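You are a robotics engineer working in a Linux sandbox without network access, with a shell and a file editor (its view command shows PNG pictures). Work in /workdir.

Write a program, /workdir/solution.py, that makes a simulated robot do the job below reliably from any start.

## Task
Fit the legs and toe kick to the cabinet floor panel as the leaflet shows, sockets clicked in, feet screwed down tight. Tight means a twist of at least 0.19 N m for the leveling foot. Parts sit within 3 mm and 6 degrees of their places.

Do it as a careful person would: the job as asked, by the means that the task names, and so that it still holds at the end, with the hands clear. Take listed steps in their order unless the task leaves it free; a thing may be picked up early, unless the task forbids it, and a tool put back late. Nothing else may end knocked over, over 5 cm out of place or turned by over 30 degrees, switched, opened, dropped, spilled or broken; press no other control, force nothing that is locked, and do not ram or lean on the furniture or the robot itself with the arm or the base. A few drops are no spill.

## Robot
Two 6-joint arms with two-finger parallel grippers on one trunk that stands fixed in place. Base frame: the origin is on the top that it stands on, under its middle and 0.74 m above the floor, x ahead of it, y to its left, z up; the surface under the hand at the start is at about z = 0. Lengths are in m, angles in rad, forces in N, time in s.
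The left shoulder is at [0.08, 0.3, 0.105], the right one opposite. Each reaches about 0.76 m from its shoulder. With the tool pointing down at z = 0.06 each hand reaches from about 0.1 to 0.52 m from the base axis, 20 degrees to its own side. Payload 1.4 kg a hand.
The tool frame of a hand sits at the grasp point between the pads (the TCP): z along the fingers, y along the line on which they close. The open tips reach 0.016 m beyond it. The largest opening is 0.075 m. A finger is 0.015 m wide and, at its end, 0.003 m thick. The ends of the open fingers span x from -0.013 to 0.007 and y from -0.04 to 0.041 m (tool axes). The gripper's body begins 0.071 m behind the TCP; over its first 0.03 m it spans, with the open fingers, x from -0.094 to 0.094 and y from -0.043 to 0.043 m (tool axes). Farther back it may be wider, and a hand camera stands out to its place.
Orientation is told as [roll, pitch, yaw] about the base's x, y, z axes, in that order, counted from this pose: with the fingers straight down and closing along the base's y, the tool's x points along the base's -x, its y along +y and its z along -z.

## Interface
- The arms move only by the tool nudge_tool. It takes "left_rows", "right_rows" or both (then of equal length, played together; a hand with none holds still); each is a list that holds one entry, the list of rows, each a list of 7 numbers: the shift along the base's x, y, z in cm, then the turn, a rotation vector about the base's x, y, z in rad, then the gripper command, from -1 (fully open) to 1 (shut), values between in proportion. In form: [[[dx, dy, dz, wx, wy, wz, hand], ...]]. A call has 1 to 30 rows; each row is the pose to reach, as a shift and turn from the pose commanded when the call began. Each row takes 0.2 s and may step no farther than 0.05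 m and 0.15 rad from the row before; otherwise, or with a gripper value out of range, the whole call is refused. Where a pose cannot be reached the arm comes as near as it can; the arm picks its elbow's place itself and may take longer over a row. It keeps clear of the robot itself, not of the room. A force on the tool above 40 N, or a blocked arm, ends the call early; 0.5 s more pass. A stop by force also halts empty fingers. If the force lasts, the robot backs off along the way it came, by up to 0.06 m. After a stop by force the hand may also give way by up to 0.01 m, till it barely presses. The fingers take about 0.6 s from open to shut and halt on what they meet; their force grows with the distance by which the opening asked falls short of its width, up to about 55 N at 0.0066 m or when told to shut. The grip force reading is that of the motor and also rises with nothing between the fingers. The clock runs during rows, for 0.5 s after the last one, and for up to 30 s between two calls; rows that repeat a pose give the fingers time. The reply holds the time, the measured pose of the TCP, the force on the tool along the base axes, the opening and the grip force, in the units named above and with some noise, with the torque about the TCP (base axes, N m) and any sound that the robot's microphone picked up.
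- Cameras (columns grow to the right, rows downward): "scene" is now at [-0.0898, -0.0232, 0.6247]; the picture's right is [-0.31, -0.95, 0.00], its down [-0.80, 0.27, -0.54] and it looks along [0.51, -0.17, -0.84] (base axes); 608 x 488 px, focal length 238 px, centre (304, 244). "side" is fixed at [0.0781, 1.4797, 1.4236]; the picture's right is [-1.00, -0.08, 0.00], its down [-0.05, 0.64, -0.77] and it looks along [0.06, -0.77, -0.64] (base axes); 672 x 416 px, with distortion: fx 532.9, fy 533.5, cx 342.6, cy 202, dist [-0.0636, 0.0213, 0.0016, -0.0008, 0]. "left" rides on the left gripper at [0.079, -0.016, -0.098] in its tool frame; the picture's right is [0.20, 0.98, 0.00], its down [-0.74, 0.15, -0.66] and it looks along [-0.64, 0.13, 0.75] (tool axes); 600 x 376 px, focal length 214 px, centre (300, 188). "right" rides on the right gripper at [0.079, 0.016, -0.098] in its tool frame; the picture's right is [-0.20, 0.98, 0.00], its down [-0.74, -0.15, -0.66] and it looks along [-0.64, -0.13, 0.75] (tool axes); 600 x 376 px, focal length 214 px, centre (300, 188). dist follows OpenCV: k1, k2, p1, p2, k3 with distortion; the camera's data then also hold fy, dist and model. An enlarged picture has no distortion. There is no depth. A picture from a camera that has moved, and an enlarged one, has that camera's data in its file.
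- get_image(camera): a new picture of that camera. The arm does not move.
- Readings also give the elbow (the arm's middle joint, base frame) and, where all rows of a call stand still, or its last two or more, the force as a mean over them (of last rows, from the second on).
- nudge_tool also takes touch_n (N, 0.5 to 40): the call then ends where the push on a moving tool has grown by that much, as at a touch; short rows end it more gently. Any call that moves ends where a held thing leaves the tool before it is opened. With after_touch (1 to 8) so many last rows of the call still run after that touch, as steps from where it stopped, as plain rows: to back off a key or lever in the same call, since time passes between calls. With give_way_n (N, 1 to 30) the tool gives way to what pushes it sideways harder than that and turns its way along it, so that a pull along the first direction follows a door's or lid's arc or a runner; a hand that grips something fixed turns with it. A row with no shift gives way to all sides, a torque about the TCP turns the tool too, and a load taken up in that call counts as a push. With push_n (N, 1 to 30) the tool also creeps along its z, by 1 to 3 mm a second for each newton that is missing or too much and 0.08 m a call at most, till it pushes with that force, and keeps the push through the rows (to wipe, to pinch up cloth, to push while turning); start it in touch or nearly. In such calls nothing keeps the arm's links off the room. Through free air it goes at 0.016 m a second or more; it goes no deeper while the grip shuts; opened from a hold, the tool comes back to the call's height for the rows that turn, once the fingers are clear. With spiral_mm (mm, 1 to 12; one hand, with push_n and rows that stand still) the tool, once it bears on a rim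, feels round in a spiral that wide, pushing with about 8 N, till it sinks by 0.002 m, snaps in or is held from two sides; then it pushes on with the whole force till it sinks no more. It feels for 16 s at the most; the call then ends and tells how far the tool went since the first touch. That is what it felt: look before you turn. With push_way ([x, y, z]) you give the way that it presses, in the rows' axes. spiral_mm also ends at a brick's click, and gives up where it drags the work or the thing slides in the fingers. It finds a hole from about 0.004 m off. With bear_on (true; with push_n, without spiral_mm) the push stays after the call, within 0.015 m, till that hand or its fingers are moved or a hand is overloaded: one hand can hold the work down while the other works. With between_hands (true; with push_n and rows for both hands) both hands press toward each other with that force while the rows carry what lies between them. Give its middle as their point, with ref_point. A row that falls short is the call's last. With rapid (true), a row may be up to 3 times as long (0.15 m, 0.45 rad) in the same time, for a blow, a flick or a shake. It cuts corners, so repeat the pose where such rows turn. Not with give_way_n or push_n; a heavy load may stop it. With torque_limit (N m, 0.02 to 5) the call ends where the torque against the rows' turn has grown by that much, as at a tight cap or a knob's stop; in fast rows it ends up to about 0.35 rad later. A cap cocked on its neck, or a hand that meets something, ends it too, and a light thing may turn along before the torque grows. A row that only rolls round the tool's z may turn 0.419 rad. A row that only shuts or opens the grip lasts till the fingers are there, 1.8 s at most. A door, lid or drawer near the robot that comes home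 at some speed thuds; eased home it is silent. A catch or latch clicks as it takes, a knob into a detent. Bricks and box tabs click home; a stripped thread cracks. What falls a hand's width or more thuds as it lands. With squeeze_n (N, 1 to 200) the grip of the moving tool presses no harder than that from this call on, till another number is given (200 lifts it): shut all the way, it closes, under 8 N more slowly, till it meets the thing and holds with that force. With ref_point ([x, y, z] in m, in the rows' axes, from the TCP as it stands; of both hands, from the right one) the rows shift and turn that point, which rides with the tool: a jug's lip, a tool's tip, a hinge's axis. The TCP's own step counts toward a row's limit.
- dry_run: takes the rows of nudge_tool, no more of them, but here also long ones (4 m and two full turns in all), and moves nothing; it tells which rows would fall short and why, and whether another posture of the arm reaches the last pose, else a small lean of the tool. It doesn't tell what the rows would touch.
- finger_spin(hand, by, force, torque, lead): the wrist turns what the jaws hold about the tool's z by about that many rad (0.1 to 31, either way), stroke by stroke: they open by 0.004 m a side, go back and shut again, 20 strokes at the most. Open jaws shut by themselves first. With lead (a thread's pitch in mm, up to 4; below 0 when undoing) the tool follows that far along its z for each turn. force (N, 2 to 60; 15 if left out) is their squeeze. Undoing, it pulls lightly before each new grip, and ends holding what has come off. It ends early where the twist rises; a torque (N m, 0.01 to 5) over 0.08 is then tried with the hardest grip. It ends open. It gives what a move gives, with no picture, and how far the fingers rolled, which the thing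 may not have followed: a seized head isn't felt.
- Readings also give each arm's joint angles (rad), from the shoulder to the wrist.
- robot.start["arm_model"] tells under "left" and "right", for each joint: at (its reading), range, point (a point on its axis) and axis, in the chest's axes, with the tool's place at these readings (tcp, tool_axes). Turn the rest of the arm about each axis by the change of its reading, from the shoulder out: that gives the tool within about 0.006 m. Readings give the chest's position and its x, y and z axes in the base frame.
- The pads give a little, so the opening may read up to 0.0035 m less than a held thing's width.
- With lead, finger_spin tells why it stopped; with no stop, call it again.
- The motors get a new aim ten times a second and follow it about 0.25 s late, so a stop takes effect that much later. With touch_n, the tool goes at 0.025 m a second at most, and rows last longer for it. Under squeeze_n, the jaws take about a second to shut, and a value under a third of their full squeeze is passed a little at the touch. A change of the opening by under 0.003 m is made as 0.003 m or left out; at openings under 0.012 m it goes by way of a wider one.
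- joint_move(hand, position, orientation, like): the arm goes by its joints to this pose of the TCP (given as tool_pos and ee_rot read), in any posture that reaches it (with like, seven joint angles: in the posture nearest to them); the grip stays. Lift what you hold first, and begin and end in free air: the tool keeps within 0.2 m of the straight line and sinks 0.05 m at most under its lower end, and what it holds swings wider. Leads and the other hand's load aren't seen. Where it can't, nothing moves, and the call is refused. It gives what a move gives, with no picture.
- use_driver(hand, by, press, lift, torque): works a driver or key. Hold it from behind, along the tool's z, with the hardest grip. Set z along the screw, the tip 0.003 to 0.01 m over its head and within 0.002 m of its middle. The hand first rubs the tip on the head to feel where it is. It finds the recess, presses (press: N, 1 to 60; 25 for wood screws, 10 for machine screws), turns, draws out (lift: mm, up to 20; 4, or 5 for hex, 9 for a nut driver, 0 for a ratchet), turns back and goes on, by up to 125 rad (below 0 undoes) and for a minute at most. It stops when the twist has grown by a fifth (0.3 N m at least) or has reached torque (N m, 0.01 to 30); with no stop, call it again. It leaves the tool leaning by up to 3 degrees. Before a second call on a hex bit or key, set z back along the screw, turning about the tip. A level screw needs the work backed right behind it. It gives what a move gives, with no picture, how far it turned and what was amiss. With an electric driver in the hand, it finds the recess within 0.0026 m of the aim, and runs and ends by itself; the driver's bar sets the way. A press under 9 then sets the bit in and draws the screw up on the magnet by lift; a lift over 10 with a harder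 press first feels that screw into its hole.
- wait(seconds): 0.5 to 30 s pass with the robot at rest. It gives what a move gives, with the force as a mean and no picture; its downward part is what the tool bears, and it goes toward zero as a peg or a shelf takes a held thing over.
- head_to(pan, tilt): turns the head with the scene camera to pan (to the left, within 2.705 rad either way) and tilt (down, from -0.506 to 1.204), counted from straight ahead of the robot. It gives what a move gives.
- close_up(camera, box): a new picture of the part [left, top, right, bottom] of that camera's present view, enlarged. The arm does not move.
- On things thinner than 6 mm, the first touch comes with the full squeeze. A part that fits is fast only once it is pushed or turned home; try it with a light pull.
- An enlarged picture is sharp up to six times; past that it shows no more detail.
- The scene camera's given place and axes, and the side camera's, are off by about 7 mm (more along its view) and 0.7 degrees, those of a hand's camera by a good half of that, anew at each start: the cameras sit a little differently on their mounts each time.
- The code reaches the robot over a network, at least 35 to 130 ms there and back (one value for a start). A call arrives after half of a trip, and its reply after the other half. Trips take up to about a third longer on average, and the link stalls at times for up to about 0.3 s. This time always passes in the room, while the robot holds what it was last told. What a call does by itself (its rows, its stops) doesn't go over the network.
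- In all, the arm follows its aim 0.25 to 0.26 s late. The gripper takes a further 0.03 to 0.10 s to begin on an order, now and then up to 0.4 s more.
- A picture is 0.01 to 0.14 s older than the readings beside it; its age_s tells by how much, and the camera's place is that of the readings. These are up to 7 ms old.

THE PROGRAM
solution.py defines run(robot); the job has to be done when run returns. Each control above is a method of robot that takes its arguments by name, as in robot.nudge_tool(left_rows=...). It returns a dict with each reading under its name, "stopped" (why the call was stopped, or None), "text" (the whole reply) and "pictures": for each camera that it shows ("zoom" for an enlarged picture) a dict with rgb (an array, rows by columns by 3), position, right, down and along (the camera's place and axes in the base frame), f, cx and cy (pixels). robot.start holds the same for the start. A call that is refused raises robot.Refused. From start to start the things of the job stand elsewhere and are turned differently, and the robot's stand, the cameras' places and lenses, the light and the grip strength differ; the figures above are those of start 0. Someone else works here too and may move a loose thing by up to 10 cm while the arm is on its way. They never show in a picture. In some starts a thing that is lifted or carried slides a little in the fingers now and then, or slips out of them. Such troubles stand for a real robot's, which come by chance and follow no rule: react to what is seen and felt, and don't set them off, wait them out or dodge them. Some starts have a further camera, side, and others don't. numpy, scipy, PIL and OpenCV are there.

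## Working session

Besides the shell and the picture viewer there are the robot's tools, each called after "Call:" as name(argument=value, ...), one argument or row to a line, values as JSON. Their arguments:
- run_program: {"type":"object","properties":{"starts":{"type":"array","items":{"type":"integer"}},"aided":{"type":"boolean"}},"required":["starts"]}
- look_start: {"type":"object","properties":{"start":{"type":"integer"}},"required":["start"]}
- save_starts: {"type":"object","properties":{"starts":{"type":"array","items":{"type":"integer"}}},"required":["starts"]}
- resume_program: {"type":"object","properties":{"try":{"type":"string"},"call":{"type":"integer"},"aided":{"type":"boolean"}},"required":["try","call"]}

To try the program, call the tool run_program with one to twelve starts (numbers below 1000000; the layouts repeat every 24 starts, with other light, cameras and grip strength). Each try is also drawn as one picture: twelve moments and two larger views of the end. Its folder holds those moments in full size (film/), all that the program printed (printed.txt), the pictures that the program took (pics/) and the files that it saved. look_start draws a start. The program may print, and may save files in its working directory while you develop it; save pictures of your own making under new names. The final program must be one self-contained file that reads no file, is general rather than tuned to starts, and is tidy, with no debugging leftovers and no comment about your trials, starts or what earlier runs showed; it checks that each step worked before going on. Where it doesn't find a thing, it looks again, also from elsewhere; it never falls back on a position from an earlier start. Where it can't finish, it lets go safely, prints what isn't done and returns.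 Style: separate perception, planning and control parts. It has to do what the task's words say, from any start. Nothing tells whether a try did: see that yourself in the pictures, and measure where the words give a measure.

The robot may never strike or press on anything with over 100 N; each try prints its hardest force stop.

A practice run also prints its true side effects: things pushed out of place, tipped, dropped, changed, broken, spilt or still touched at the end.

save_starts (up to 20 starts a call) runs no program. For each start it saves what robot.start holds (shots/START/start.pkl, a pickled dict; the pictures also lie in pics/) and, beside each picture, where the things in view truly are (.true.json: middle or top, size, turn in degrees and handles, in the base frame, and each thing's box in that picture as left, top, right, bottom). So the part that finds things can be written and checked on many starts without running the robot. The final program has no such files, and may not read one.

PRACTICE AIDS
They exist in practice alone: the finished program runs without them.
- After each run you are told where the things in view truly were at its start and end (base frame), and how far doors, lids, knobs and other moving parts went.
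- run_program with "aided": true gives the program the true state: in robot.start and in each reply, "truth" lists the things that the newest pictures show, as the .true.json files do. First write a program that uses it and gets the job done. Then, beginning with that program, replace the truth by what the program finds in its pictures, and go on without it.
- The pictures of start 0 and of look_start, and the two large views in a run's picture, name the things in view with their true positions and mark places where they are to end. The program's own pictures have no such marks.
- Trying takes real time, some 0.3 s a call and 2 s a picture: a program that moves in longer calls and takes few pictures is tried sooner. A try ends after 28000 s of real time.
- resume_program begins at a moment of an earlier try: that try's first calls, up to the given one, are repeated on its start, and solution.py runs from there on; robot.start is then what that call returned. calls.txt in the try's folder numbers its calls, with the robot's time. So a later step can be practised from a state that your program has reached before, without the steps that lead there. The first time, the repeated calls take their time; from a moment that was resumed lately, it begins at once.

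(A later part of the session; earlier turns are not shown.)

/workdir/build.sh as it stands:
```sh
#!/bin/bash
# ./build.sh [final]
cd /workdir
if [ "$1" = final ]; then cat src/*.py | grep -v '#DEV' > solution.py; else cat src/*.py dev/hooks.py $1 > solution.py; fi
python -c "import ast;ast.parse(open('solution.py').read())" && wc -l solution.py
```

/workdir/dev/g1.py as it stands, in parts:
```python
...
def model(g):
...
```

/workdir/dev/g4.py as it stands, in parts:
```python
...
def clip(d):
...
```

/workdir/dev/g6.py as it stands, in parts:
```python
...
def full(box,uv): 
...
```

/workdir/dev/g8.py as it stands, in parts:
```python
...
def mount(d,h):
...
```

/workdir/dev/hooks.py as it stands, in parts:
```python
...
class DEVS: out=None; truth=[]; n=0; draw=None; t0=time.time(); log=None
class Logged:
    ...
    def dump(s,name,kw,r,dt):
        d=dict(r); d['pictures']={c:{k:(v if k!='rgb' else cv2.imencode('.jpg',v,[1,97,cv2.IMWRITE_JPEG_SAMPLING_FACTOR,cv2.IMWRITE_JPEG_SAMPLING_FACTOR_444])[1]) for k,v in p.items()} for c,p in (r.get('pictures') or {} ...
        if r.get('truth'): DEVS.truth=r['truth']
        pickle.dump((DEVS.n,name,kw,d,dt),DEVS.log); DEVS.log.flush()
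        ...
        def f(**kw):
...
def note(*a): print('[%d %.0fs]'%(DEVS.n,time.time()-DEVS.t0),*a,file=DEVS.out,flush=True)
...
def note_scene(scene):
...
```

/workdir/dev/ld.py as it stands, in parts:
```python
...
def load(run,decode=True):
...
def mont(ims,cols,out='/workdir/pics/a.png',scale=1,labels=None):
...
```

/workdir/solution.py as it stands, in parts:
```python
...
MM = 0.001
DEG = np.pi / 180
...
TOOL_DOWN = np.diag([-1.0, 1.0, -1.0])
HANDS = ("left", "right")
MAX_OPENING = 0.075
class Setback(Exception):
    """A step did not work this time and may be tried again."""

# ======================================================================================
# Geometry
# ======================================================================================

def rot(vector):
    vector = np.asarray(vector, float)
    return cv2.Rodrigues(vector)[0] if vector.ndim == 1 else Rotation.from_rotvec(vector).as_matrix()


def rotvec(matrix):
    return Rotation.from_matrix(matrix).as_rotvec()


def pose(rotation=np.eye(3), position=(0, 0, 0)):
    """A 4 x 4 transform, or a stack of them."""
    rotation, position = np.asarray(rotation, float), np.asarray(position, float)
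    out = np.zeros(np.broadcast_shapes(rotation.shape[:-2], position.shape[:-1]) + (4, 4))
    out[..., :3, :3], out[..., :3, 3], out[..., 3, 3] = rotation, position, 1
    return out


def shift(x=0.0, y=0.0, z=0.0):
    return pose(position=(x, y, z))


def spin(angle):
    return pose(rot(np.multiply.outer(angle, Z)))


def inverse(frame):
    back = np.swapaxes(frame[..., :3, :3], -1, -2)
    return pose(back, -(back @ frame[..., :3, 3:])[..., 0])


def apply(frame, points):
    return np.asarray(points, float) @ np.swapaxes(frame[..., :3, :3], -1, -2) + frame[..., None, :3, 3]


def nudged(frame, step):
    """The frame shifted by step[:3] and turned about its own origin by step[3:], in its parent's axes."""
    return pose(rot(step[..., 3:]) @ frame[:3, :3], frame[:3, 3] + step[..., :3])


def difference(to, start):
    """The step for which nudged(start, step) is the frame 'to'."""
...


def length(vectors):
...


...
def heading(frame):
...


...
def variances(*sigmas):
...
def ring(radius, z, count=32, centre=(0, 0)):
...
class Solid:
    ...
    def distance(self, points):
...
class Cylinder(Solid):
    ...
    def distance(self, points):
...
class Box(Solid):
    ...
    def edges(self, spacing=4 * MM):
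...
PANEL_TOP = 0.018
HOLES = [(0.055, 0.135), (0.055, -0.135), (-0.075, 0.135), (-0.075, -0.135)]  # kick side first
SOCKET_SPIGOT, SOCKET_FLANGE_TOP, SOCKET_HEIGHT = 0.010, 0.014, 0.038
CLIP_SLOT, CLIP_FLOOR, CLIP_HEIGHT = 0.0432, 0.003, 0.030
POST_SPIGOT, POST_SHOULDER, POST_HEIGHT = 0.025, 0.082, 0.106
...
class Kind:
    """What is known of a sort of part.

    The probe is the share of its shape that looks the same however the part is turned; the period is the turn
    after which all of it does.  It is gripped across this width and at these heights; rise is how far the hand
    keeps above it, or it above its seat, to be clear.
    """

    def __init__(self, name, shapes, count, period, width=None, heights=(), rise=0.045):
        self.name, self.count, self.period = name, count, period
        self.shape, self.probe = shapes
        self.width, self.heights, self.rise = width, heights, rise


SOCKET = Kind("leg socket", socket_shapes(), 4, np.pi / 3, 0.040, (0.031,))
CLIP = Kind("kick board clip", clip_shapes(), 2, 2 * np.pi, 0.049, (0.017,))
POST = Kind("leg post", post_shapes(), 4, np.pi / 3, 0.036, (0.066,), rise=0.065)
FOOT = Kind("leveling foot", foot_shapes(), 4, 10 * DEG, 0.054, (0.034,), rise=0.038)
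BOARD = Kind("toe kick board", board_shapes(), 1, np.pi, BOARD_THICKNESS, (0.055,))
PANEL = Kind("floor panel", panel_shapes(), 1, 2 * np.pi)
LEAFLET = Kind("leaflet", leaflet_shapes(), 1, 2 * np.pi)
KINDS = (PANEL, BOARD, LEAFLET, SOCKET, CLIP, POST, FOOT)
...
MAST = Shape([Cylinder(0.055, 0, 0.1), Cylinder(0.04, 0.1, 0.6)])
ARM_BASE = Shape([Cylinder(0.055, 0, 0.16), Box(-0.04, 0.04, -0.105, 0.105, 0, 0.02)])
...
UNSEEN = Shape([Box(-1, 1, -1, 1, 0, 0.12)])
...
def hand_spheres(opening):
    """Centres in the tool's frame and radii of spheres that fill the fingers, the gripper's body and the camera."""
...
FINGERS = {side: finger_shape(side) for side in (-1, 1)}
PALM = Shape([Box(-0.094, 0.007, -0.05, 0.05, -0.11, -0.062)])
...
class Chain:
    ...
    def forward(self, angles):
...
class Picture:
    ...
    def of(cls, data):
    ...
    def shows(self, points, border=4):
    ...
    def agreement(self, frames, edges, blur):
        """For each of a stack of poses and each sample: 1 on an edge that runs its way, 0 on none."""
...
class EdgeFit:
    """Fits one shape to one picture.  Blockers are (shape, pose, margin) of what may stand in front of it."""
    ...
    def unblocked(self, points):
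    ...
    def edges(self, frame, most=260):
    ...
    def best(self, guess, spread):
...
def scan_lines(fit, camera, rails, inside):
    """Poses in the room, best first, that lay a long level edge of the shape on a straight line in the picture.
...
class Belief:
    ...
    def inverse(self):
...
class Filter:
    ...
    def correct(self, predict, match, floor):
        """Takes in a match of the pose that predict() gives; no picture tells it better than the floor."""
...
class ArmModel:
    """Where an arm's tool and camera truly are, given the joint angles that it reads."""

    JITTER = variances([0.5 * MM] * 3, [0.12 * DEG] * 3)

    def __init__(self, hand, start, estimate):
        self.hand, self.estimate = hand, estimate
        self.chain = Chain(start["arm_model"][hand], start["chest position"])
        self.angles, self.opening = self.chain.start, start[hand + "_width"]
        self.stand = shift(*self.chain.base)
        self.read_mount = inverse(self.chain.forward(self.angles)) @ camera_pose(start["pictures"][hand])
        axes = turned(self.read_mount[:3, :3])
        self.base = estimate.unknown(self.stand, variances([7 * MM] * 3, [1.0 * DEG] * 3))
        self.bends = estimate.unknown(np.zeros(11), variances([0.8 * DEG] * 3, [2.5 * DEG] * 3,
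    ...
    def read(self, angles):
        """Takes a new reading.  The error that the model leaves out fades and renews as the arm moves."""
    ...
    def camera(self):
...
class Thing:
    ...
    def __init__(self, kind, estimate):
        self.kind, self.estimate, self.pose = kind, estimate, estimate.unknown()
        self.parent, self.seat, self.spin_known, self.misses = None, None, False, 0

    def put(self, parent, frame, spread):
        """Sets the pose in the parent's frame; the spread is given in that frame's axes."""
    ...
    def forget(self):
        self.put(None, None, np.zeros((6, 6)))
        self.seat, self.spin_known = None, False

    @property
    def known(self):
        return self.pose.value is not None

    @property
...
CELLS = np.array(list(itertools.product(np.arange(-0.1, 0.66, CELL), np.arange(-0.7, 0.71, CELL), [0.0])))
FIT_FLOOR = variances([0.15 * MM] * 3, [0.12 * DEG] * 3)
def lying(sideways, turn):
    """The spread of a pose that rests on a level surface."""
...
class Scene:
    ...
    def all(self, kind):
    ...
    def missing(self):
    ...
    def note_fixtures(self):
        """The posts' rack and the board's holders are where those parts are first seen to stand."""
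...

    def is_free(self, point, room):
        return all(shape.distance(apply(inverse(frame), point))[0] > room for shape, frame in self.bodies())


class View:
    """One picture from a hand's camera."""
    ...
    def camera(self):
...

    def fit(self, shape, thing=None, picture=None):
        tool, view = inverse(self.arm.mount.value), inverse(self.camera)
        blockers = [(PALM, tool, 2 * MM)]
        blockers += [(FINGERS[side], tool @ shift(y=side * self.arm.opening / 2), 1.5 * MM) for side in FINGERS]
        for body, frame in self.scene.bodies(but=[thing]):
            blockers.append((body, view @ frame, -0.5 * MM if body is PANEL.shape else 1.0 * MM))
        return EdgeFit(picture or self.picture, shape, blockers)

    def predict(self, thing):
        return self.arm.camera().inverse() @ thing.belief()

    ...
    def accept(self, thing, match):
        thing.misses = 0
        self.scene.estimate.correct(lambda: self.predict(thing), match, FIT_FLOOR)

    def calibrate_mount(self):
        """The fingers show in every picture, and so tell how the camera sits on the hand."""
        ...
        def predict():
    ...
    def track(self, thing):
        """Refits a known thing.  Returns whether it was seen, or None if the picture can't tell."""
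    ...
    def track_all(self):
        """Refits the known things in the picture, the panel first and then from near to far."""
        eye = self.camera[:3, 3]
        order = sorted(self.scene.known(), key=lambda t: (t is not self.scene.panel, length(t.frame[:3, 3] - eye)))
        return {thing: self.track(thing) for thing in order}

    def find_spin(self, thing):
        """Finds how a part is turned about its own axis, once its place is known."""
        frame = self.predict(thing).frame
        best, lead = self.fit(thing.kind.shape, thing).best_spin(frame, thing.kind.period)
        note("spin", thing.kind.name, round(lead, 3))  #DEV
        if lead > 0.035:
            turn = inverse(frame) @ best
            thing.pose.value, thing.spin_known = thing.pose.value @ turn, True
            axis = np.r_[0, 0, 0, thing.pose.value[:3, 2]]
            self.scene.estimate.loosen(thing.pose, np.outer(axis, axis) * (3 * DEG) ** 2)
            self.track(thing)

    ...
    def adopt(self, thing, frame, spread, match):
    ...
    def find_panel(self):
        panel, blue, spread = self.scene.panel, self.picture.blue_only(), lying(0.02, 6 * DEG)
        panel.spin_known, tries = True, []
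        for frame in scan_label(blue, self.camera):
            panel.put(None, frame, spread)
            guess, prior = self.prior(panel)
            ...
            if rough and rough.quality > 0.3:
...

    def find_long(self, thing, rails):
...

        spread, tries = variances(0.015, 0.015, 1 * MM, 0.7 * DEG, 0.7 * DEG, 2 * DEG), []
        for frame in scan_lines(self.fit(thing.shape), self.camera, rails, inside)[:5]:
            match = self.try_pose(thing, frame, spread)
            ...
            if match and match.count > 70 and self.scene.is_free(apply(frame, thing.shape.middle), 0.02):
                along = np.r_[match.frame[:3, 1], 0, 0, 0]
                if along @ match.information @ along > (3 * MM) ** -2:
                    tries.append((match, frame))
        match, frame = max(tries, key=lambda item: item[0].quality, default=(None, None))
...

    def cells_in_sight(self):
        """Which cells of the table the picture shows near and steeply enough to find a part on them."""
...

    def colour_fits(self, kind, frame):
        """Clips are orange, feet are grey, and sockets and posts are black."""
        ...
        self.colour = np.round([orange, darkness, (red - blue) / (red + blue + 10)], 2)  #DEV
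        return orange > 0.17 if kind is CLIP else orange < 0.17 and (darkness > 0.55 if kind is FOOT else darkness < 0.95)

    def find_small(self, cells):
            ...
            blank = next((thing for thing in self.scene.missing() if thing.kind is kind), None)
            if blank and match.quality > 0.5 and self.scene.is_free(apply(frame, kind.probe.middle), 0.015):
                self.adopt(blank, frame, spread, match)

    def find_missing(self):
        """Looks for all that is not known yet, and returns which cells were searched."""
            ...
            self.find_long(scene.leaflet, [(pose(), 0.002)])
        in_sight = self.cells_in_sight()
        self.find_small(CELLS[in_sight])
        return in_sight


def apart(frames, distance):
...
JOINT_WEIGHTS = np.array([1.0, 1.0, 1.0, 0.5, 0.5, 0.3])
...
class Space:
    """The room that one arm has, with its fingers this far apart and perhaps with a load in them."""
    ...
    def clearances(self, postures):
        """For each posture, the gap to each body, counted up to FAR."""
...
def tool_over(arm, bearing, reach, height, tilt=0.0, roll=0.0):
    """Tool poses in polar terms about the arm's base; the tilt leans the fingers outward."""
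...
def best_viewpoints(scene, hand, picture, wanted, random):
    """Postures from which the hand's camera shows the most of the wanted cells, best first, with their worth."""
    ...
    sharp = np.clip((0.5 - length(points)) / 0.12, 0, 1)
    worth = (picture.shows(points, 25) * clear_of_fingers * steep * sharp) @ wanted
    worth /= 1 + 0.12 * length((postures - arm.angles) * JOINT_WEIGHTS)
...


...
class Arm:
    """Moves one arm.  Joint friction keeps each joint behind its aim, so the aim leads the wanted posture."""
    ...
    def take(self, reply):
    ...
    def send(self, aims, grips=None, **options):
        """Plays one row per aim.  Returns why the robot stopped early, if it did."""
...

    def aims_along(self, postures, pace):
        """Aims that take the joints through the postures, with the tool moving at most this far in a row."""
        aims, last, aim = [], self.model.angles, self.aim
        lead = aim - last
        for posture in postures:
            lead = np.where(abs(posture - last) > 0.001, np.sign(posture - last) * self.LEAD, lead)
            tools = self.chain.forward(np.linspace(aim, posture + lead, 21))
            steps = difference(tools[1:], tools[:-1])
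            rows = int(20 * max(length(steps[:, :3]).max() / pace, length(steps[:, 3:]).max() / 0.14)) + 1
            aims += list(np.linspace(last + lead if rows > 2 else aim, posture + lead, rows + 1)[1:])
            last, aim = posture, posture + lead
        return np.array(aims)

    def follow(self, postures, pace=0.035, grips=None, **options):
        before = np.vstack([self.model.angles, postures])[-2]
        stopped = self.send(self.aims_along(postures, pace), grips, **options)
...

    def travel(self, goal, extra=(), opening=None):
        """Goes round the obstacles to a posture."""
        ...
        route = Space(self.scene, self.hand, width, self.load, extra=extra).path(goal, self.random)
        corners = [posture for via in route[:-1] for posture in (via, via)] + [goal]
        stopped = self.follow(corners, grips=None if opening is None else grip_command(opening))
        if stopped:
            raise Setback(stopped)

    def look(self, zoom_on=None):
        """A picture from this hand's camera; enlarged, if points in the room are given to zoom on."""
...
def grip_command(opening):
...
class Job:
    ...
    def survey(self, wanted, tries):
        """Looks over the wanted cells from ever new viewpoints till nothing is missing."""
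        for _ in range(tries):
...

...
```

```bash
cd /workdir; cat > dev/ed.py <<'E'
def rep(f,*pairs):
    import glob
    p=glob.glob('/workdir/src/%s*'%f)[0] if not f.startswith('/') else f; s=open(p).read()
    for a,b in zip(pairs[::2],pairs[1::2]):
        assert s.count(a)==1,(s.count(a),a)
        s=s.replace(a,b)
    open(p,'w').write(s)
def cut(f,start,end,new):
    import glob
    p=glob.glob('/workdir/src/%s*'%f)[0]; s=open(p).read()
    assert s.count(start)==1,(s.count(start),start)
    a=s.index(start); b=s.index(end,a+1) if end else len(s)
    open(p,'w').write(s[:a]+new+s[b:])
E
cat > /tmp/e.py <<'E'
import sys; sys.path.insert(0,'/workdir/dev')
from ed import *
rep('10','''def spin(angle):''','''def raised(frames, height):
    return pose(position=np.multiply.outer(height, Z)) @ frames


def spin(angle):''')
rep('50','''        return self.pose.value is not None
''','''        return self.pose.value is not None and (self.parent is None or self.parent.known)
''','''    JITTER = variances([0.5 * MM] * 3, [0.12 * DEG] * 3)
''','''    JITTER = variances([0.5 * MM] * 3, [0.12 * DEG] * 3)
    known = True
''','''        self.parent, self.seat, self.spin_known, self.misses = None, None, False, 0
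''','''        self.forget()
''','''        self.seat, self.spin_known = None, False
''','''        self.fitted, self.spin_known = False, self.kind not in (SOCKET, CLIP, POST)

    def loosen(self, spread):
        self.estimate.loosen(self.pose, spread)
''')
rep('55','''    def is_free(self, point, room):''','''    def blockers(self, arm, camera, but=None):
        """What may stand in a hand camera's sight: shapes, their poses in the camera's frame, and margins."""
        tool, view = inverse(arm.mount.value), inverse(camera)
        fingers = [(FINGERS[side], tool @ shift(y=side * arm.opening / 2), 1.5 * MM) for side in FINGERS]
        bodies = [(shape, view @ frame, (-0.5 if shape is PANEL.shape else 1.0) * MM) for shape, frame in self.bodies([but])]
        return [(PALM, tool, 2 * MM)] + fingers + bodies

    def cells_in_sight(self, arm, camera, picture):
        """For each cell of the table, how much of a part on it would show, if it is near and steeply seen."""
        near = (length(CELLS - camera[:3, 3]) < 0.5) & (length(CELLS[:, :2] - camera[:2, 3]) < 1.7 * camera[2, 3])
        points = (CELLS[near, None] + np.vstack([ring(0.025, 0.02, 4), 0.04 * Z])).reshape(-1, 3)
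        share = np.zeros(len(CELLS))
        shown = EdgeFit(picture, None, self.blockers(arm, camera)).unblocked(apply(inverse(camera), points))
        share[near] = shown.reshape(-1, 5).mean(axis=1)
        return share

    def is_free(self, point, room):''',
'''        panel.spin_known, tries = True, []''','''        tries = []''',
'''        self.scene.estimate.correct(lambda: self.predict(thing), match, FIT_FLOOR)''',
'''        self.scene.estimate.correct(lambda: self.predict(thing), match, FIT_FLOOR * (400 if thing.kind is LEAFLET else 1))''',
'''            self.scene.estimate.loosen(thing.pose, np.outer(axis, axis) * (3 * DEG) ** 2)''','''            thing.loosen(np.outer(axis, axis) * (3 * DEG) ** 2)''',
'''                along = np.r_[match.frame[:3, 1], 0, 0, 0]
                if along @ match.information @ along > (3 * MM) ** -2:
''','''                edges = fit.edges(match.frame)
                ends = edges[abs(edges[:, 4]) < 0.5]
                if len(ends) >= 12 and self.picture.agreement(match.frame[None], ends, 1.0).mean() > 0.45:
''','''        for frame in scan_lines(self.fit(thing.shape), self.camera, rails, inside)[:5]:''','''        fit = self.fit(thing.shape)
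        for frame in scan_lines(fit, self.camera, rails, inside)[:6]:''',
'''darkness < 0.95)''','''darkness < 1.5)''',
'''            if blank and match.quality > 0.5 and self.scene.is_free(apply(frame, kind.probe.middle), 0.015):
                self.adopt(blank, frame, spread, match)
''','''            if blank and match.quality > 0.53 and self.scene.is_free(apply(frame, kind.probe.middle), 0.015):
                self.adopt(blank, frame, spread, match)
                if kind is CLIP:
                    self.find_spin(blank)
''','''        in_sight = self.cells_in_sight()
        self.find_small(CELLS[in_sight])
        return in_sight''','''        in_sight = scene.cells_in_sight(self.arm, self.camera, self.picture)
        self.find_small(CELLS[in_sight > 0.3])
        return in_sight > 0.9''',
'''        order = sorted(self.scene.known(), key=lambda t: (t is not self.scene.panel, length(t.frame[:3, 3] - eye)))
        return {thing: self.track(thing) for thing in order}''','''        order = sorted(self.scene.known(), key=lambda t: (t is not self.scene.panel, length(t.frame[:3, 3] - eye)))
        return {thing: self.track(thing) for thing in order if thing.kind is not LEAFLET}''')
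cut('55','    def fit(self, shape, thing=None','    def predict','''    def fit(self, shape, thing=None, picture=None):
        return EdgeFit(picture or self.picture, shape, self.scene.blockers(self.arm, self.camera, thing))

''')
cut('55','''    def cells_in_sight(self):''','    def colour_fits','')
cut('60','''    worth = (picture.shows(points, 25)''',None,'''    effort = 1 + 0.15 * length((postures - arm.angles) * JOINT_WEIGHTS)
    likely = np.argsort(-((picture.shows(points, 25) * clear_of_fingers * steep * sharp) @ wanted) / effort)[:12]
    return [((scene.cells_in_sight(arm, cameras[k], picture) > 0.9) * sharp[k] @ wanted / effort[k], postures[k])
            for k in likely]
''')
cut('70','    def aims_along','    def follow','''    def aims_along(self, postures, pace):
        """Aims that take the joints through the postures, with the tool moving at most this far in a row."""
        path, lead = [self.aim[None]], self.aim - self.model.angles
        for last, posture in zip([self.model.angles, *postures], postures):
            lead = np.where(abs(posture - last) > 0.001, np.sign(posture - last) * self.LEAD, lead)
            path.append(np.linspace(last, posture, 12) + lead)
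        path = np.vstack(path)
        tools = self.chain.forward(path)
        steps = difference(tools[1:], tools[:-1])
        rows = np.maximum(length(steps[:, :3]) / pace, length(steps[:, 3:]) / 0.14)
        rows[::12] = np.maximum(length(steps[::12, :3]) / 0.045, length(steps[::12, 3:]) / 0.14)
        rows = np.r_[0, np.cumsum(rows + 1e-6)]
        return np.transpose([np.interp(np.linspace(0, rows[-1], int(rows[-1]) + 2)[1:], rows, joint) for joint in path.T])

''')
rep('70','''        corners = [posture for via in route[:-1] for posture in (via, via)] + [goal]
        stopped = self.follow(corners, grips=None if opening is None else grip_command(opening))
        if stopped:
            raise Setback(stopped)
''','''        for via in route:
            self.insist(self.follow([via], grips=None if opening is None else grip_command(opening)))

    @staticmethod
    def insist(stopped):
        if stopped:
            raise Setback(stopped)

    def line(self, tool):
        """Postures along the straight way of the tool to a pose."""
        start = self.model.frame
        step = difference(tool, start)
        shares = np.linspace(0, 1, 2 + int(length(step[:3]) / 0.015 + length(step[3:]) / 0.2))[1:]
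        postures = self.model.postures(nudged(start, np.outer(shares, step)))
        if self.chain.slack(postures).min() < -0.1 or not np.isfinite(postures).all():
            raise Setback("out of reach")
        return postures

    def move(self, tool, pace=0.015, within=None, **options):
        """Moves the tool straight to a pose, and corrects the move till it is within so much of it."""
        self.insist(self.follow(self.line(tool), pace, **options))
        for _ in range(3 if within else 0):
            miss = difference(tool, self.model.frame)
            if length(miss[:2]) < within and abs(miss[2]) < 2 * within and length(miss[3:]) < 0.8 * DEG:
                break
            self.insist(self.follow(self.line(tool), pace))

    def set_grip(self, command, **options):
        self.insist(self.send(np.array([self.aim] * 2), command, **options))
''')
open('/workdir/src/65_grips.py','w').write('''

# ======================================================================================
# Planning: grips and hand-overs
# ======================================================================================

PAD = np.array([-0.003, 0.0, 0.006])
LEANS = np.arange(-40, 41, 10) * DEG


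def jaw_opening(kind):
    return min(MAX_OPENING, kind.width + 0.024)


def grips_on(kind):
    """Tool poses in the part's frame, by turn about its axis and by lean, and what each costs in itself."""
    turns = np.array([-90, 90] if kind is BOARD else range(0, 360, 10)) * DEG
    leaning = pose(rot(np.outer(LEANS, Y)) @ TOOL_DOWN) @ shift(*-PAD)
    grips = shift(z=kind.grip_height) @ spin(turns)[:, None] @ leaning
    spheres = hand_spheres(kind.width + 0.004)
    gaps = (kind.shape.distance(apply(grips, spheres[:, :3])) - spheres[:, 3]).min(axis=-1)
    return grips, np.where(gaps > 0, (LEANS / (25 * DEG)) ** 2, np.inf)


GRIPS = {kind: grips_on(kind) for kind in KINDS if kind.width}


def pose_costs(space, tools, rise):
    """How awkward it is to come straight down to each of these tool poses; infinite if it can't be done."""
    flat = tools.reshape(-1, 4, 4)
    postures = space.arm.postures(raised(flat, np.array([[0], [0.5], [1]]) * rise))
    slack = space.arm.chain.slack(postures).min(axis=0)
    costs, reached = np.full(len(flat), np.inf), slack > 0.06
    if reached.any():
        gaps = space.clearances(postures[:, reached].reshape(-1, 6)).reshape(3, reached.sum(), -1).min(axis=0)
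        cramped = np.sum(np.maximum(0, 1 - gaps / 0.02) ** 2, axis=1)
        strained = np.maximum(0, 1 - slack[reached] / 0.45) ** 2
        effort = length((postures[2, reached] - space.arm.angles) * JOINT_WEIGHTS)
        costs[reached] = np.where(gaps.min(axis=1) > 1 * MM, 4 * cramped + 3 * strained + 0.5 * effort, np.inf)
    return costs.reshape(tools.shape[:-2])


def grip_costs(scene, hand, thing, frame, any_turn=False):
    """The cost of each grip on a part at this pose; with any_turn, at the best of the poses that look the same."""
    kind, (grips, _) = thing.kind, GRIPS[thing.kind]
    space = Space(scene, hand, jaw_opening(kind), but=[thing], alone=True)
    costs = pose_costs(space, frame @ grips, kind.rise)
    if any_turn:
        stride = int(round(kind.period / (2 * np.pi) * len(grips)))
        costs = np.min([np.roll(costs, k, axis=0) for k in range(0, len(grips), stride)], axis=0)
    return costs


class Carry:
    """One hand takes a part with this grip and brings it to the goal: its seat, or a stop on the way."""

    def __init__(self, hand, thing, goal, costs, final=True, further=0.0):
        grips, own = GRIPS[thing.kind]
        costs = costs + own
        self.hand, self.thing, self.goal, self.final = hand, thing, goal, final
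        self.grip, self.cost = grips.reshape(-1, 4, 4)[costs.argmin()], costs.min() + further


def plan_carry(scene, hand, thing, goal, final=True):
    costs = grip_costs(scene, hand, thing, thing.frame)
    if np.isfinite(costs).any():
        costs = costs + grip_costs(scene, hand, thing, goal, any_turn=True)
    return Carry(hand, thing, goal, costs, final)


def free_spots(scene, thing, hands):
    """Places on the table or the panel where a part can stand clear of all else, the handiest first."""
    spots = np.array(list(itertools.product(np.arange(0.1, 0.5, 0.02), np.arange(-0.5, 0.5, 0.02), [0.0])))
    on_panel = apply(inverse(scene.panel.frame), spots)
    over = np.all(abs(on_panel[:, :2]) < (0.12 - 0.03, 0.19 - 0.03), axis=1)
    over &= length(on_panel[:, None, :2] - HOLES).min(axis=1) > 0.055
    spots[over, 2] = PANEL_TOP
    bodies = scene.bodies(but=[thing]) + [(MAST, pose())] + [(ARM_BASE, arm.base.value) for arm in scene.arms.values()]
    room = np.min([np.where(over & (shape is PANEL.shape), 1.0, shape.distance(apply(inverse(frame), spots + 0.01 * Z)))
                   for shape, frame in bodies], axis=0)
    reach = np.max([length(spots[:, :2] - scene.arms[hand].chain.base) for hand in hands], axis=0)
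    order = np.argsort(np.maximum(reach, 0.3) - np.minimum(room, 0.09))
    return apart([shift(*spot) for spot in spots[order][room[order] > 0.055][:150]], 0.035)


def plan_hand_over(scene, thing, goal):
    """A carry to a stop from which a hand, most often the other one, can take the part on to the goal."""
    own = GRIPS[thing.kind][1]
    takes = {hand: grip_costs(scene, hand, thing, thing.frame) for hand in HANDS}
    gives = {hand: grip_costs(scene, hand, thing, goal, any_turn=True) + own for hand in HANDS}
    options = []
    for first, second in itertools.product(HANDS, HANDS):
        if np.isinf(takes[first]).all() or np.isinf(gives[second]).all():
            continue
        for spot in free_spots(scene, thing, (first, second))[:4]:
            puts, retakes = (grip_costs(scene, hand, thing, spot) for hand in (first, second))
            for k in range(len(own)):
                onward = (np.roll(retakes, -k, axis=0) + gives[second]).min()
                stop = spot @ spin(2 * np.pi * k / len(own))
                options.append(Carry(first, thing, stop, takes[first] + np.roll(puts, -k, axis=0), False, onward))
    return min(options, key=lambda carry: carry.cost, default=None)


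def plan_fitting(scene, things, goal):
    """The best first carry for bringing one of these parts to the goal."""
    direct = min((plan_carry(scene, hand, thing, goal) for hand in HANDS for thing in things), key=lambda c: c.cost)
    if np.isfinite(direct.cost):
        return direct
    for thing in sorted(things, key=lambda thing: length(thing.frame[:3, 3] - goal[:3, 3])):
        carry = plan_hand_over(scene, thing, goal) if thing.kind is not BOARD else None
        if carry and np.isfinite(carry.cost):
            return carry
    raise Setback(f"no hand can bring a {things[0].kind.name} to its place")


def best_turn(scene, hand, thing, goal):
    """Of the turns that leave a held part looking the same at its goal, the one that the arm makes best."""
    turns = spin(np.arange(0, 2 * np.pi - 1e-6, thing.kind.period))
    space = Space(scene, hand, jaw_opening(thing.kind), but=[thing], alone=True)
    costs = pose_costs(space, goal @ turns @ inverse(thing.pose.value), thing.kind.rise)
    if np.isinf(costs).all():
        raise Setback(f"the {thing.kind.name} can't be set down with this grip")
    return turns[costs.argmin()]
''')
rep('20','heights=(), rise','grip_height=None, rise','self.width, self.heights, self.rise = width, heights, rise','self.width, self.grip_height, self.rise = width, grip_height, rise',
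'(0.031,)','0.031','(0.017,)','0.017','(0.066,)','0.066','(0.034,)','0.034','(0.055,)','0.055','at these heights','at this height')
E
python /tmp/e.py
cat > src/80_job.py <<'E'


# ======================================================================================
# The job
# ======================================================================================

class Seat:
    """Where a part belongs: on the panel at this offset, or at this offset from the part in another seat."""

    def __init__(self, kind, offset, depth, under=None):
        self.kind, self.offset, self.depth, self.under, self.part = kind, offset, depth, under, None

    @property
    def on_panel(self):
        return self.offset if self.under is None else self.under.part.pose.value @ self.offset


def leaflet_steps():
    """The seats, step by step in the leaflet's order."""
    flange = PANEL_TOP + SOCKET_FLANGE_TOP - SOCKET_SPIGOT
    sockets = [Seat(SOCKET, shift(*hole, PANEL_TOP - SOCKET_SPIGOT), SOCKET_SPIGOT) for hole in HOLES]
    clips = [Seat(CLIP, shift(*hole, flange), SOCKET_HEIGHT - SOCKET_FLANGE_TOP) for hole in HOLES[:2]]
    posts = [Seat(POST, shift(z=SOCKET_HEIGHT - POST_SPIGOT), POST_SPIGOT, socket) for socket in sockets]
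    board = [Seat(BOARD, shift(HOLES[0][0] + CLIP_SLOT, 0, flange + CLIP_FLOOR), CLIP_HEIGHT - CLIP_FLOOR)]
    feet = [Seat(FOOT, shift(z=POST_SHOULDER), POST_HEIGHT - POST_SHOULDER, post) for post in posts]
    return [sockets, clips, posts, board, feet]


class Job:
    def __init__(self, robot):
        self.scene, self.steps = Scene(robot.start), leaflet_steps()
        self.arms = {hand: Arm(robot, self.scene, hand) for hand in HANDS}
        self.random = np.random.default_rng(0)
        for hand in HANDS:
            view = View(self.scene, hand, robot.start["pictures"][hand])
            view.calibrate_mount()
        self.picture = view.picture

    # ---- finding things

    def survey(self, wanted, tries):
        """Looks over the wanted cells from ever new viewpoints till nothing is missing."""
        scene = self.scene
        for _ in range(tries):
            kinds = {thing.kind for thing in scene.missing()}
            if not kinds:
                break
            fellows = [length(CELLS - thing.frame[:3, 3]) for thing in scene.known() if thing.kind in kinds]
            likely = 1 + 4 * np.exp(-(np.min(fellows + [np.ones(len(CELLS))], axis=0) / 0.18) ** 2)
            options = [(worth, hand, posture) for hand in HANDS
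                       for worth, posture in best_viewpoints(scene, hand, self.picture, wanted[hand] * likely, self.random)]
            for _, hand, posture in sorted(options, key=lambda option: -option[0]):
                try:
                    self.arms[hand].travel(posture, extra=[(UNSEEN, pose())], opening=MAX_OPENING)
                except Setback:
                    continue
                view = self.arms[hand].look()
                view.track_all()
                searched = view.find_missing()
                for looker in HANDS:
                    wanted[looker][searched] *= 0.15 if looker == hand else 0.4
                note_scene(scene)  #DEV
                break

    def first_survey(self):
        reach = {hand: length(CELLS[:, :2] - self.scene.arms[hand].chain.base) for hand in HANDS}
        shared = np.all([distance < 0.55 for distance in reach.values()], axis=0)
        ahead = np.clip(0.3 + CELLS[:, 0] / 0.15, 0.1, 1) * np.clip((0.75 - abs(CELLS[:, 1])) / 0.3, 0, 1)
        self.survey({hand: ahead * (reach[hand] < 0.52) * (1.0 + shared) for hand in HANDS}, 16)
        self.scene.note_fixtures()

    def inspect(self, arm, thing, closely=True):
        """Looks at a part that the hand is about to take."""
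        seen = arm.look().track_all()[thing]
        if closely:
            view = arm.look(zoom_on=apply(thing.frame, thing.shape.corners))
            seen = view.track(thing) or seen
            if seen and not thing.spin_known:
                view.find_spin(thing)
        if not seen:
            raise Setback(f"the {thing.kind.name} is not where it was")

    # ---- carrying

    def park(self, arm):
        side = np.sign(arm.chain.base[1])
        posture = arm.model.postures(tool_over(arm.model, side * 50 * DEG, 0.2, 0.2, 20 * DEG))
        if length(arm.model.angles - posture) > 0.1:
            arm.travel(posture)

    def pick(self, carry):
        arm, thing, kind = self.arms[carry.hand], carry.thing, carry.thing.kind
        self.park(next(other for other in self.arms.values() if other is not arm))
        arm.travel(arm.model.postures(raised(thing.frame @ carry.grip, kind.rise)), opening=jaw_opening(kind))
        self.inspect(arm, thing)
        carry = plan_carry(self.scene, carry.hand, thing, carry.goal)
        if np.isinf(carry.cost):
            raise Setback(f"no grip on the {kind.name}")
        hover = raised(thing.frame @ carry.grip, kind.rise)
        if length(difference(hover, arm.model.frame) * np.repeat([1, 0.05], 3)) > 0.012:
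            arm.travel(arm.model.postures(hover))
        arm.move(raised(thing.frame @ carry.grip, 0.35 * kind.rise))
        self.inspect(arm, thing, closely=False)
        arm.move(thing.frame @ carry.grip, within=1.0 * MM)
        arm.set_grip(1.0)
        note("gripped", arm.model.opening, kind.width)  #DEV
        if not -5 * MM < arm.model.opening - kind.width < 2 * MM:
            raise Setback(f"the fingers missed the {kind.name}")
        spread = variances(1.5 * MM, 0.5 * MM, 1.5 * MM, 1 * DEG, 2 * DEG, 3 * DEG)
        thing.put(arm.model, centred(inverse(arm.model.frame) @ thing.frame, kind), spread)
        arm.load = thing
        arm.move(raised(arm.model.frame, kind.rise))

    def look_at_load(self, arm, closely):
        """Refits the held part, which may have slid in the fingers, and what lies below it."""
        thing = arm.load
        thing.loosen(variances(0.5 * MM, 0.1 * MM, 0.5 * MM, 0.2 * DEG, 1 * DEG, 0.5 * DEG))
        seen = arm.look().track_all()[thing]
        if closely:
            corners = apply(thing.frame, thing.shape.corners)
            seen = arm.look(zoom_on=np.vstack([corners, corners - 0.03 * Z])).track_all()[thing] or seen
        if not seen:
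            raise Setback(f"the {thing.kind.name} doesn't sit in the fingers as it did")

    def bring_over(self, arm, goal, height):
        """Brings the held part to stand this high above the pose that goal() gives."""
        thing = arm.load
        turn = best_turn(self.scene, arm.hand, thing, goal())

        def tool(above):
            return raised(goal() @ turn, above) @ inverse(thing.pose.value)

        arm.travel(arm.model.postures(tool(thing.kind.rise)))
        self.look_at_load(arm, closely=True)
        arm.move(tool(height), within=1.0 * MM)
        self.look_at_load(arm, closely=True)
        arm.move(tool(height), within=0.6 * MM)
        note("over", 1e3 * difference(thing.frame, raised(goal() @ turn, height)))  #DEV
        return turn

    def let_go(self, arm, parent, frame, spread):
        thing = arm.load
        arm.set_grip(grip_command(jaw_opening(thing.kind)))
        arm.load = None
        thing.put(parent, frame, spread)
        arm.move(raised(arm.model.frame, thing.kind.rise))

    def set_down(self, arm, stop):
        thing = arm.load
        turn = self.bring_over(arm, lambda: stop, 6 * MM)
        arm.follow(arm.line(raised(arm.model.frame, -0.016)), 0.003, touch_n=4)
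        self.let_go(arm, None, shift(*thing.frame[:2, 3], stop[2, 3]) @ spin(heading(thing.frame)), lying(1.5 * MM, 2 * DEG))

    def fit(self, seat):
        panel = self.scene.panel
        while True:
            loose = [thing for thing in self.scene.all(seat.kind) if thing.known and not thing.fitted]
            carry = plan_fitting(self.scene, loose, panel.frame @ seat.on_panel)
            note("CARRY", carry.hand, seat.kind.name, carry.thing.frame[:3, 3], carry.goal[:3, 3], carry.final, carry.cost, rotvec(carry.grip[:3, :3] @ TOOL_DOWN) / DEG)  #DEV
            arm = self.arms[carry.hand]
            self.pick(carry)
            if carry.final:
                break
            self.set_down(arm, carry.goal)
        turn = self.bring_over(arm, lambda: panel.frame @ seat.on_panel, seat.depth + 4 * MM)
        checkpoint(self, arm=arm, seat=seat, turn=turn)  #DEV
        self.push_home(arm, seat, turn)

    def push_home(self, arm, seat, turn):
        thing, panel = arm.load, self.scene.panel
        for force in (5, 15, 25):
            arm.follow(arm.line(raised(arm.model.frame, -0.07)), 0.005, touch_n=force)
            note("pushed", force, 1e3 * difference(thing.frame, panel.frame @ seat.on_panel @ turn))  #DEV
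        self.let_go(arm, panel, seat.on_panel @ turn, variances([0.5 * MM] * 3, [0.5 * DEG] * 2, 2 * DEG))
        thing.fitted, seat.part = True, thing
        arm.look().track_all()

    def assemble(self):
        for step in self.steps:
            for seat in step:
                if seat.part is None:
                    checkpoint(self)  #DEV
                    self.fit(seat)


def centred(frame, kind):
    """The pose in the tool's frame that a part takes when the closing pads square and centre it."""
    if kind is BOARD:
        normal = frame[:3, 0] * np.sign(frame[1, 0])
        turn = np.cross(normal, Y)
    else:
        turn = np.cross(frame[:3, 2], frame[:3, 2] * (1, 0, 1))
    held_at = apply(frame, kind.grip_height * Z)[0] * (1, 0, 1)
    return pose(rot(turn) @ frame[:3, :3], held_at) @ shift(z=-kind.grip_height)


def run(robot):
    robot = Logged(robot)  #DEV
    job = Job(robot)
    job.first_survey()
    job.assemble()
E
cat >> dev/hooks.py <<'E'
def _names():
    g=globals(); d={id(v):k for k,v in g.items() if isinstance(v,(type,Kind,Shape)) and getattr(v,'__module__',None)==Kind.__module__}
    return d
def checkpoint(job,**more):
    names=_names()
    class P(pickle.Pickler):
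        def persistent_id(s,o):
            if isinstance(o,Logged): return 'ROBOT'
            if isinstance(o,Picture): return 'PICTURE'
            return names.get(id(o))
    with open('ck_%d.pkl'%DEVS.n,'wb') as f: P(f).dump((job,more,DEVS.n,job.arms['left'].robot.start['pictures']['left']['f']))
    note('checkpoint',DEVS.n,list(more))
def restore(robot,run,n):
    start=pickle.load(open('/workdir/runs/%s/log.pkl'%run,'rb'))[3]
    for p in start['pictures'].values(): p['rgb']=cv2.imdecode(p['rgb'],1)
    class R:
        def __getattr__(s,k): return start if k=='start' else getattr(robot,k)
    lg=Logged(R())
    class U(pickle.Unpickler):
        def persistent_load(s,k): return lg if k=='ROBOT' else Picture.of(start['pictures']['right']) if k=='PICTURE' else globals()[k]
    job,more,DEVS.n,_=U(open('/workdir/runs/%s/ck_%d.pkl'%(run,n),'rb')).load()
    return job,more
E
sed -i 's/^def note(\*a).*/def note(*a): print("[%d %.0fs]"%(DEVS.n,time.time()-DEVS.t0),*a,file=DEVS.out,flush=True)/' dev/hooks.py
./build.sh; cd dev; python - <<'E'
exec(open('../solution.py').read())
for k,(g,c) in GRIPS.items(): print(k.name,g.shape,np.isfinite(c).sum(0))
E
```

```text
1747 solution.py
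toe kick board (2, 9, 4, 4) [0 2 2 2 2 2 2 2 0]
leg socket (36, 9, 4, 4) [36 36 36 36 36 36 36 36 36]
kick board clip (36, 9, 4, 4) [16 22 20 18 18 16 14 12 12]
leg post (36, 9, 4, 4) [36 36 36 36 36 36 36 36 36]
leveling foot (36, 9, 4, 4) [36 36 36 36 36 36 36 36 36]
```

Call:
run_program(
  starts=[1],
  aided=true,
)

```text
start 1: the program crashed; ended at 64 s after 33 calls; force stops 0; side effects: none; picture: runs/010_start1/film.png
truly, at the start (base frame, m): leg post middle [0.21, -0.425, 0.057], turned -90.0 degrees; leg post middle [0.28, -0.425, 0.057], turned -90.0 degrees; leg post middle [0.35, -0.425, 0.057], turned -90.0 degrees; leg post middle [0.42, -0.425, 0.057], turned -90.0 degrees; kick board clip middle [0.399, 0.171, 0.015], turned -74.0 degrees; kick board clip middle [0.392, 0.279, 0.015], turned -89.0 degrees; toe kick board middle [0.365, 0.08, 0.042], turned 0.0 degrees; leg socket middle [0.149, 0.159, 0.019], turned -90.0 degrees; leveling foot middle [0.113, -0.508, 0.02], turned -76.0 degrees; leg socket middle [0.195, 0.249, 0.019], turned -96.0 degrees; leveling foot middle [0.109, -0.594, 0.02], turned -56.0 degrees; leg socket middle [0.285, 0.158, 0.019], turned -79.0 degrees; leveling foot middle [0.378, -0.549, 0.02], turned -77.0 degrees; leg socket middle [0.289, 0.273, 0.019], turned -31.0 degrees; leveling foot middle [0.264, -0.51, 0.02], turned -72.0 degrees; screw box middle [0.358, -0.891, 0.238], turned -86.0 degrees
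truly, at the end (base frame, m): leg post middle [0.21, -0.425, 0.057], turned -90.0 degrees; leg post middle [0.28, -0.425, 0.057], turned -90.0 degrees; leg post middle [0.35, -0.425, 0.057], turned -90.0 degrees; leg post middle [0.42, -0.425, 0.057], turned -90.0 degrees; kick board clip middle [0.399, 0.171, 0.015], turned -74.0 degrees; kick board clip middle [0.392, 0.279, 0.015], turned -89.0 degrees; toe kick board middle [0.365, 0.08, 0.042], turned 0.0 degrees; leg socket middle [0.149, 0.159, 0.019], turned -90.0 degrees; leveling foot middle [0.113, -0.508, 0.02], turned -76.0 degrees; leg socket middle [0.195, 0.249, 0.019], turned -96.0 degrees; leveling foot middle [0.109, -0.594, 0.02], turned -56.0 degrees; leg socket middle [0.285, 0.158, 0.019], turned -79.0 degrees; leveling foot middle [0.378, -0.549, 0.02], turned -77.0 degrees; leg socket middle [0.289, 0.273, 0.019], turned -31.0 degrees; leveling foot middle [0.264, -0.51, 0.02], turned -72.0 degrees; cabinet floor panel middle [0.3, -0.17, 0.009], turned -90.0 degrees
Traceback (most recent call last):
  File "solution.py", line 1689, in run
    job.assemble()
    ~~~~~~~~~~~~^^
  File "solution.py", line 1671, in assemble
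    self.fit(seat)
    ~~~~~~~~^^^^^^
  File "solution.py", line 1646, in fit
    carry = plan_fitting(self.scene, loose, panel.frame @ seat.on_panel)
                                            ~~~~~~~~~~~~^~~~~~~~~~~~~~~
ValueError: matmul: Input operand 0 does not have enough dimensions (has 0, gufunc core with signature (n?,k),(k,m?)->(n?,m?) requires 1)
```

```bash
cd /workdir; grep -E 'FOUND|missing|floor panel|move' runs/010_start1/out.txt | cut -c1-150 | head -50; cd dev; cat > v.py <<'E'
import sys; from ld import *
L=load(sys.argv[1]); ns=[int(a) for a in sys.argv[3:]]
P=[(e[0],list(e[3]['pictures'].values())[0]['rgb']) for e in L if e[1] in('get_image','close_up') and (not ns or e[0] in ns)]
c=int(sys.argv[2]); mont([p[1] for p in P],c,scale=min(1,2.7/c),labels=[p[0] for p in P])
E
python v.py 010_start1 4
```

```text
[1 3s]   move left t 3.3 tool [150.4  60.7 192.4] lead [  5  -9  10 -14  -3   7] F [ 2.8 -3.7  3.6] T [0.0, 0.04, -0.09] w 0.0751  
[2 5s]     FOUND toe kick board q 0.82 n 139 s 1.6 d 0.42 [376  74   4] True err [10.5 -6.  -0.1] yaw 0.1 tilt 0/0.2
[2 6s]     FOUND leaflet q 0.73 n 139 s 5.5 d 0.44 [ 201 -209    0] True 
[2 10s]     FOUND kick board clip q 0.80 n 71 s 1.2 d 0.45 [408 165   0] True err [23.  -6.3  0. ] yaw -16.0 tilt 0/0.0
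[2 10s]     FOUND kick board clip q 0.79 n 112 s 3.0 d 0.47 [400 280   0] True err [22.4  1.4  0.1] yaw -1.0 tilt 0/0.1
[2 10s]     FOUND leg socket q 0.79 n 109 s 6.1 d 0.34 [209 248   1] True err [14.3 -1.2  0.7] yaw 5.8 tilt 0/0.5
[2 10s]     FOUND leg socket q 0.77 n 107 s 5.2 d 0.29 [161 156   0] True err [12.2 -2.6  0.3] yaw -0.2 tilt 0/0.3
[2 10s]     FOUND leg socket q 0.74 n 110 s 9.0 d 0.36 [296 154   1] True err [10.6 -4.6  0.9] yaw -12.0 tilt 0/0.4
[2 10s]     FOUND leg socket q 0.72 n 110 s 6.5 d 0.40 [302 271   0] True err [13.2 -1.8  0.3] yaw 0.7 tilt 0/0.5
[2 10s] missing ['floor panel', 'leg post', 'leg post', 'leg post', 'leg post', 'leveling foot', 'leveling foot', 'leveling foot', 'leveling foot']
[3 17s]   move left t 13.7 tool [254.3 132.6 186.8] lead [-5 -8  8  9  9 -6] F [ 2.1 -4.7  2.9] T [-0.1, -0.06, 0.1] w 0.0751  
[4 19s] missing ['floor panel', 'leg post', 'leg post', 'leg post', 'leg post', 'leveling foot', 'leveling foot', 'leveling foot', 'leveling foot']
[5 22s]   move left t 18.5 tool [126.4 117.1 163.8] lead [ 5 -8  7 11 -8 13] F [ 3.6 -2.6  2.1] T [-0.02, -0.03, -0.07] w 0.0751  
[6 24s] missing ['floor panel', 'leg post', 'leg post', 'leg post', 'leg post', 'leveling foot', 'leveling foot', 'leveling foot', 'leveling foot']
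[7 26s]   move left t 21.6 tool [258.5 218.3 221.4] lead [ -2   5 -12   9  13 -13] F [-3.9  0.  -3.6] T [-0.09, -0.09, 0.09] w 0.0751  
[8 27s] missing ['floor panel', 'leg post', 'leg post', 'leg post', 'leg post', 'leveling foot', 'leveling foot', 'leveling foot', 'leveling foot']
[9 29s]   move left t 24.2 tool [274.6 118.5 170. ] lead [  8  10   9 -17  -3  10] F [-2.6  2.8 -1. ] T [0.0, -0.02, -0.01] w 0.0751  
[10 31s] missing ['floor panel', 'leg post', 'leg post', 'leg post', 'leg post', 'leveling foot', 'leveling foot', 'leveling foot', 'leveling foot']
[11 32s]   move left t 27.0 tool [184.2  20.4 215.1] lead [  4  12 -13  14 -17   7] F [-1.7  6.5 -5.6] T [-0.08, -0.09, -0.07] w 0.0751  
[12 34s] missing ['floor panel', 'leg post', 'leg post', 'leg post', 'leg post', 'leveling foot', 'leveling foot', 'leveling foot', 'leveling foot']
[13 36s]   move left t 29.4 tool [143.5  25.9 218.3] lead [  1 -12  20 -18 -19   5] F [ 2.4 -3.6  5.1] T [0.16, -0.06, -0.01] w 0.0751  
[14 38s] missing ['floor panel', 'leg post', 'leg post', 'leg post', 'leg post', 'leveling foot', 'leveling foot', 'leveling foot', 'leveling foot']
[15 40s]   move left t 32.7 tool [149.5  75.3 237.7] lead [  1  -7   4  12   2 -11] F [ 2.5 -3.3  5.8] T [-0.01, 0.14, 0.07] w 0.0751  
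[16 41s]   move left t 34.1 tool [141.2  52.  220.5] lead [  4  -5   4  -7 -12  -8] F [ 1.2 -1.6  3. ] T [0.09, -0.04, 0.07] w 0.0751  
[17 42s] missing ['floor panel', 'leg post', 'leg post', 'leg post', 'leg post', 'leveling foot', 'leveling foot', 'leveling foot', 'leveling foot']
[18 45s]   move left t 37.6 tool [123.1 102.8 213.2] lead [14 -6 11 13 21  3] F [ 0.  -3.7  4.2] T [0.04, 0.08, 0.08] w 0.0751  
[19 45s]     try floor panel q 0.46 n 72 s 32.3 d 0.71 [-454  138    2] None err [-754.4  308.2    1.9] yaw 76.5 tilt 0/0.2
[19 46s] missing ['floor panel', 'leg post', 'leg post', 'leg post', 'leg post', 'leveling foot', 'leveling foot', 'leveling foot', 'leveling foot']
[20 51s]   move left t 43.9 tool [ 82.9  71.9 208.4] lead [ -2  -9  19 -21  -9  15] F [-0.6 -0.5  1.4] T [0.07, 0.01, -0.05] w 0.0751  
[21 52s] missing ['floor panel', 'leg post', 'leg post', 'leg post', 'leg post', 'leveling foot', 'leveling foot', 'leveling foot', 'leveling foot']
[22 55s]   move left t 47.3 tool [104.7  81.  171.6] lead [ 20   7  -4 -13  32   5] F [ 0.2  2.5 -3.1] T [-0.01, 0.1, 0.02] w 0.0751  
[23 56s] missing ['floor panel', 'leg post', 'leg post', 'leg post', 'leg post', 'leveling foot', 'leveling foot', 'leveling foot', 'leveling foot']
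[24 59s]   move left t 50.5 tool [187.1 217.3 190.2] lead [-11  -9  18  12   4  -6] F [ 0.5 -3.5  2.2] T [-0.1, -0.06, 0.09] w 0.0751  
[25 60s] missing ['floor panel', 'leg post', 'leg post', 'leg post', 'leg post', 'leveling foot', 'leveling foot', 'leveling foot', 'leveling foot']
[26 62s]   move left t 53.6 tool [138.9 156.3 189.7] lead [  7   2  -8   6 -16  14] F [ 0.6  1.5 -2.9] T [0.08, -0.07, -0.06] w 0.0751  
[27 64s] missing ['floor panel', 'leg post', 'leg post', 'leg post', 'leg post', 'leveling foot', 'leveling foot', 'leveling foot', 'leveling foot']
[28 65s]   move left t 56.1 tool [ 42.7 140.4 198.8] lead [ 4  3  7 10 -9  5] F [ 2.6 -1.8  1.9] T [-0.06, -0.02, -0.07] w 0.0751  
[29 68s] missing ['floor panel', 'leg post', 'leg post', 'leg post', 'leg post', 'leveling foot', 'leveling foot', 'leveling foot', 'leveling foot']
[30 70s]   move left t 59.4 tool [138.2 115.6 169.3] lead [-12   1  -1 -10   8 -16] F [-2.5  3.2 -4.9] T [-0.09, 0.03, -0.06] w 0.0751  
[31 72s] missing ['floor panel', 'leg post', 'leg post', 'leg post', 'leg post', 'leveling foot', 'leveling foot', 'leveling foot', 'leveling foot']
[32 74s]   move left t 63.6 tool [263.6  83.4 166.1] lead [ -1   8  -8 -17   6  -5] F [-1.9 -0.1 -1.5] T [0.08, 0.06, 0.08] w 0.0751  
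[33 76s] missing ['floor panel', 'leg post', 'leg post', 'leg post', 'leg post', 'leveling foot', 'leveling foot', 'leveling foot', 'leveling foot']
```

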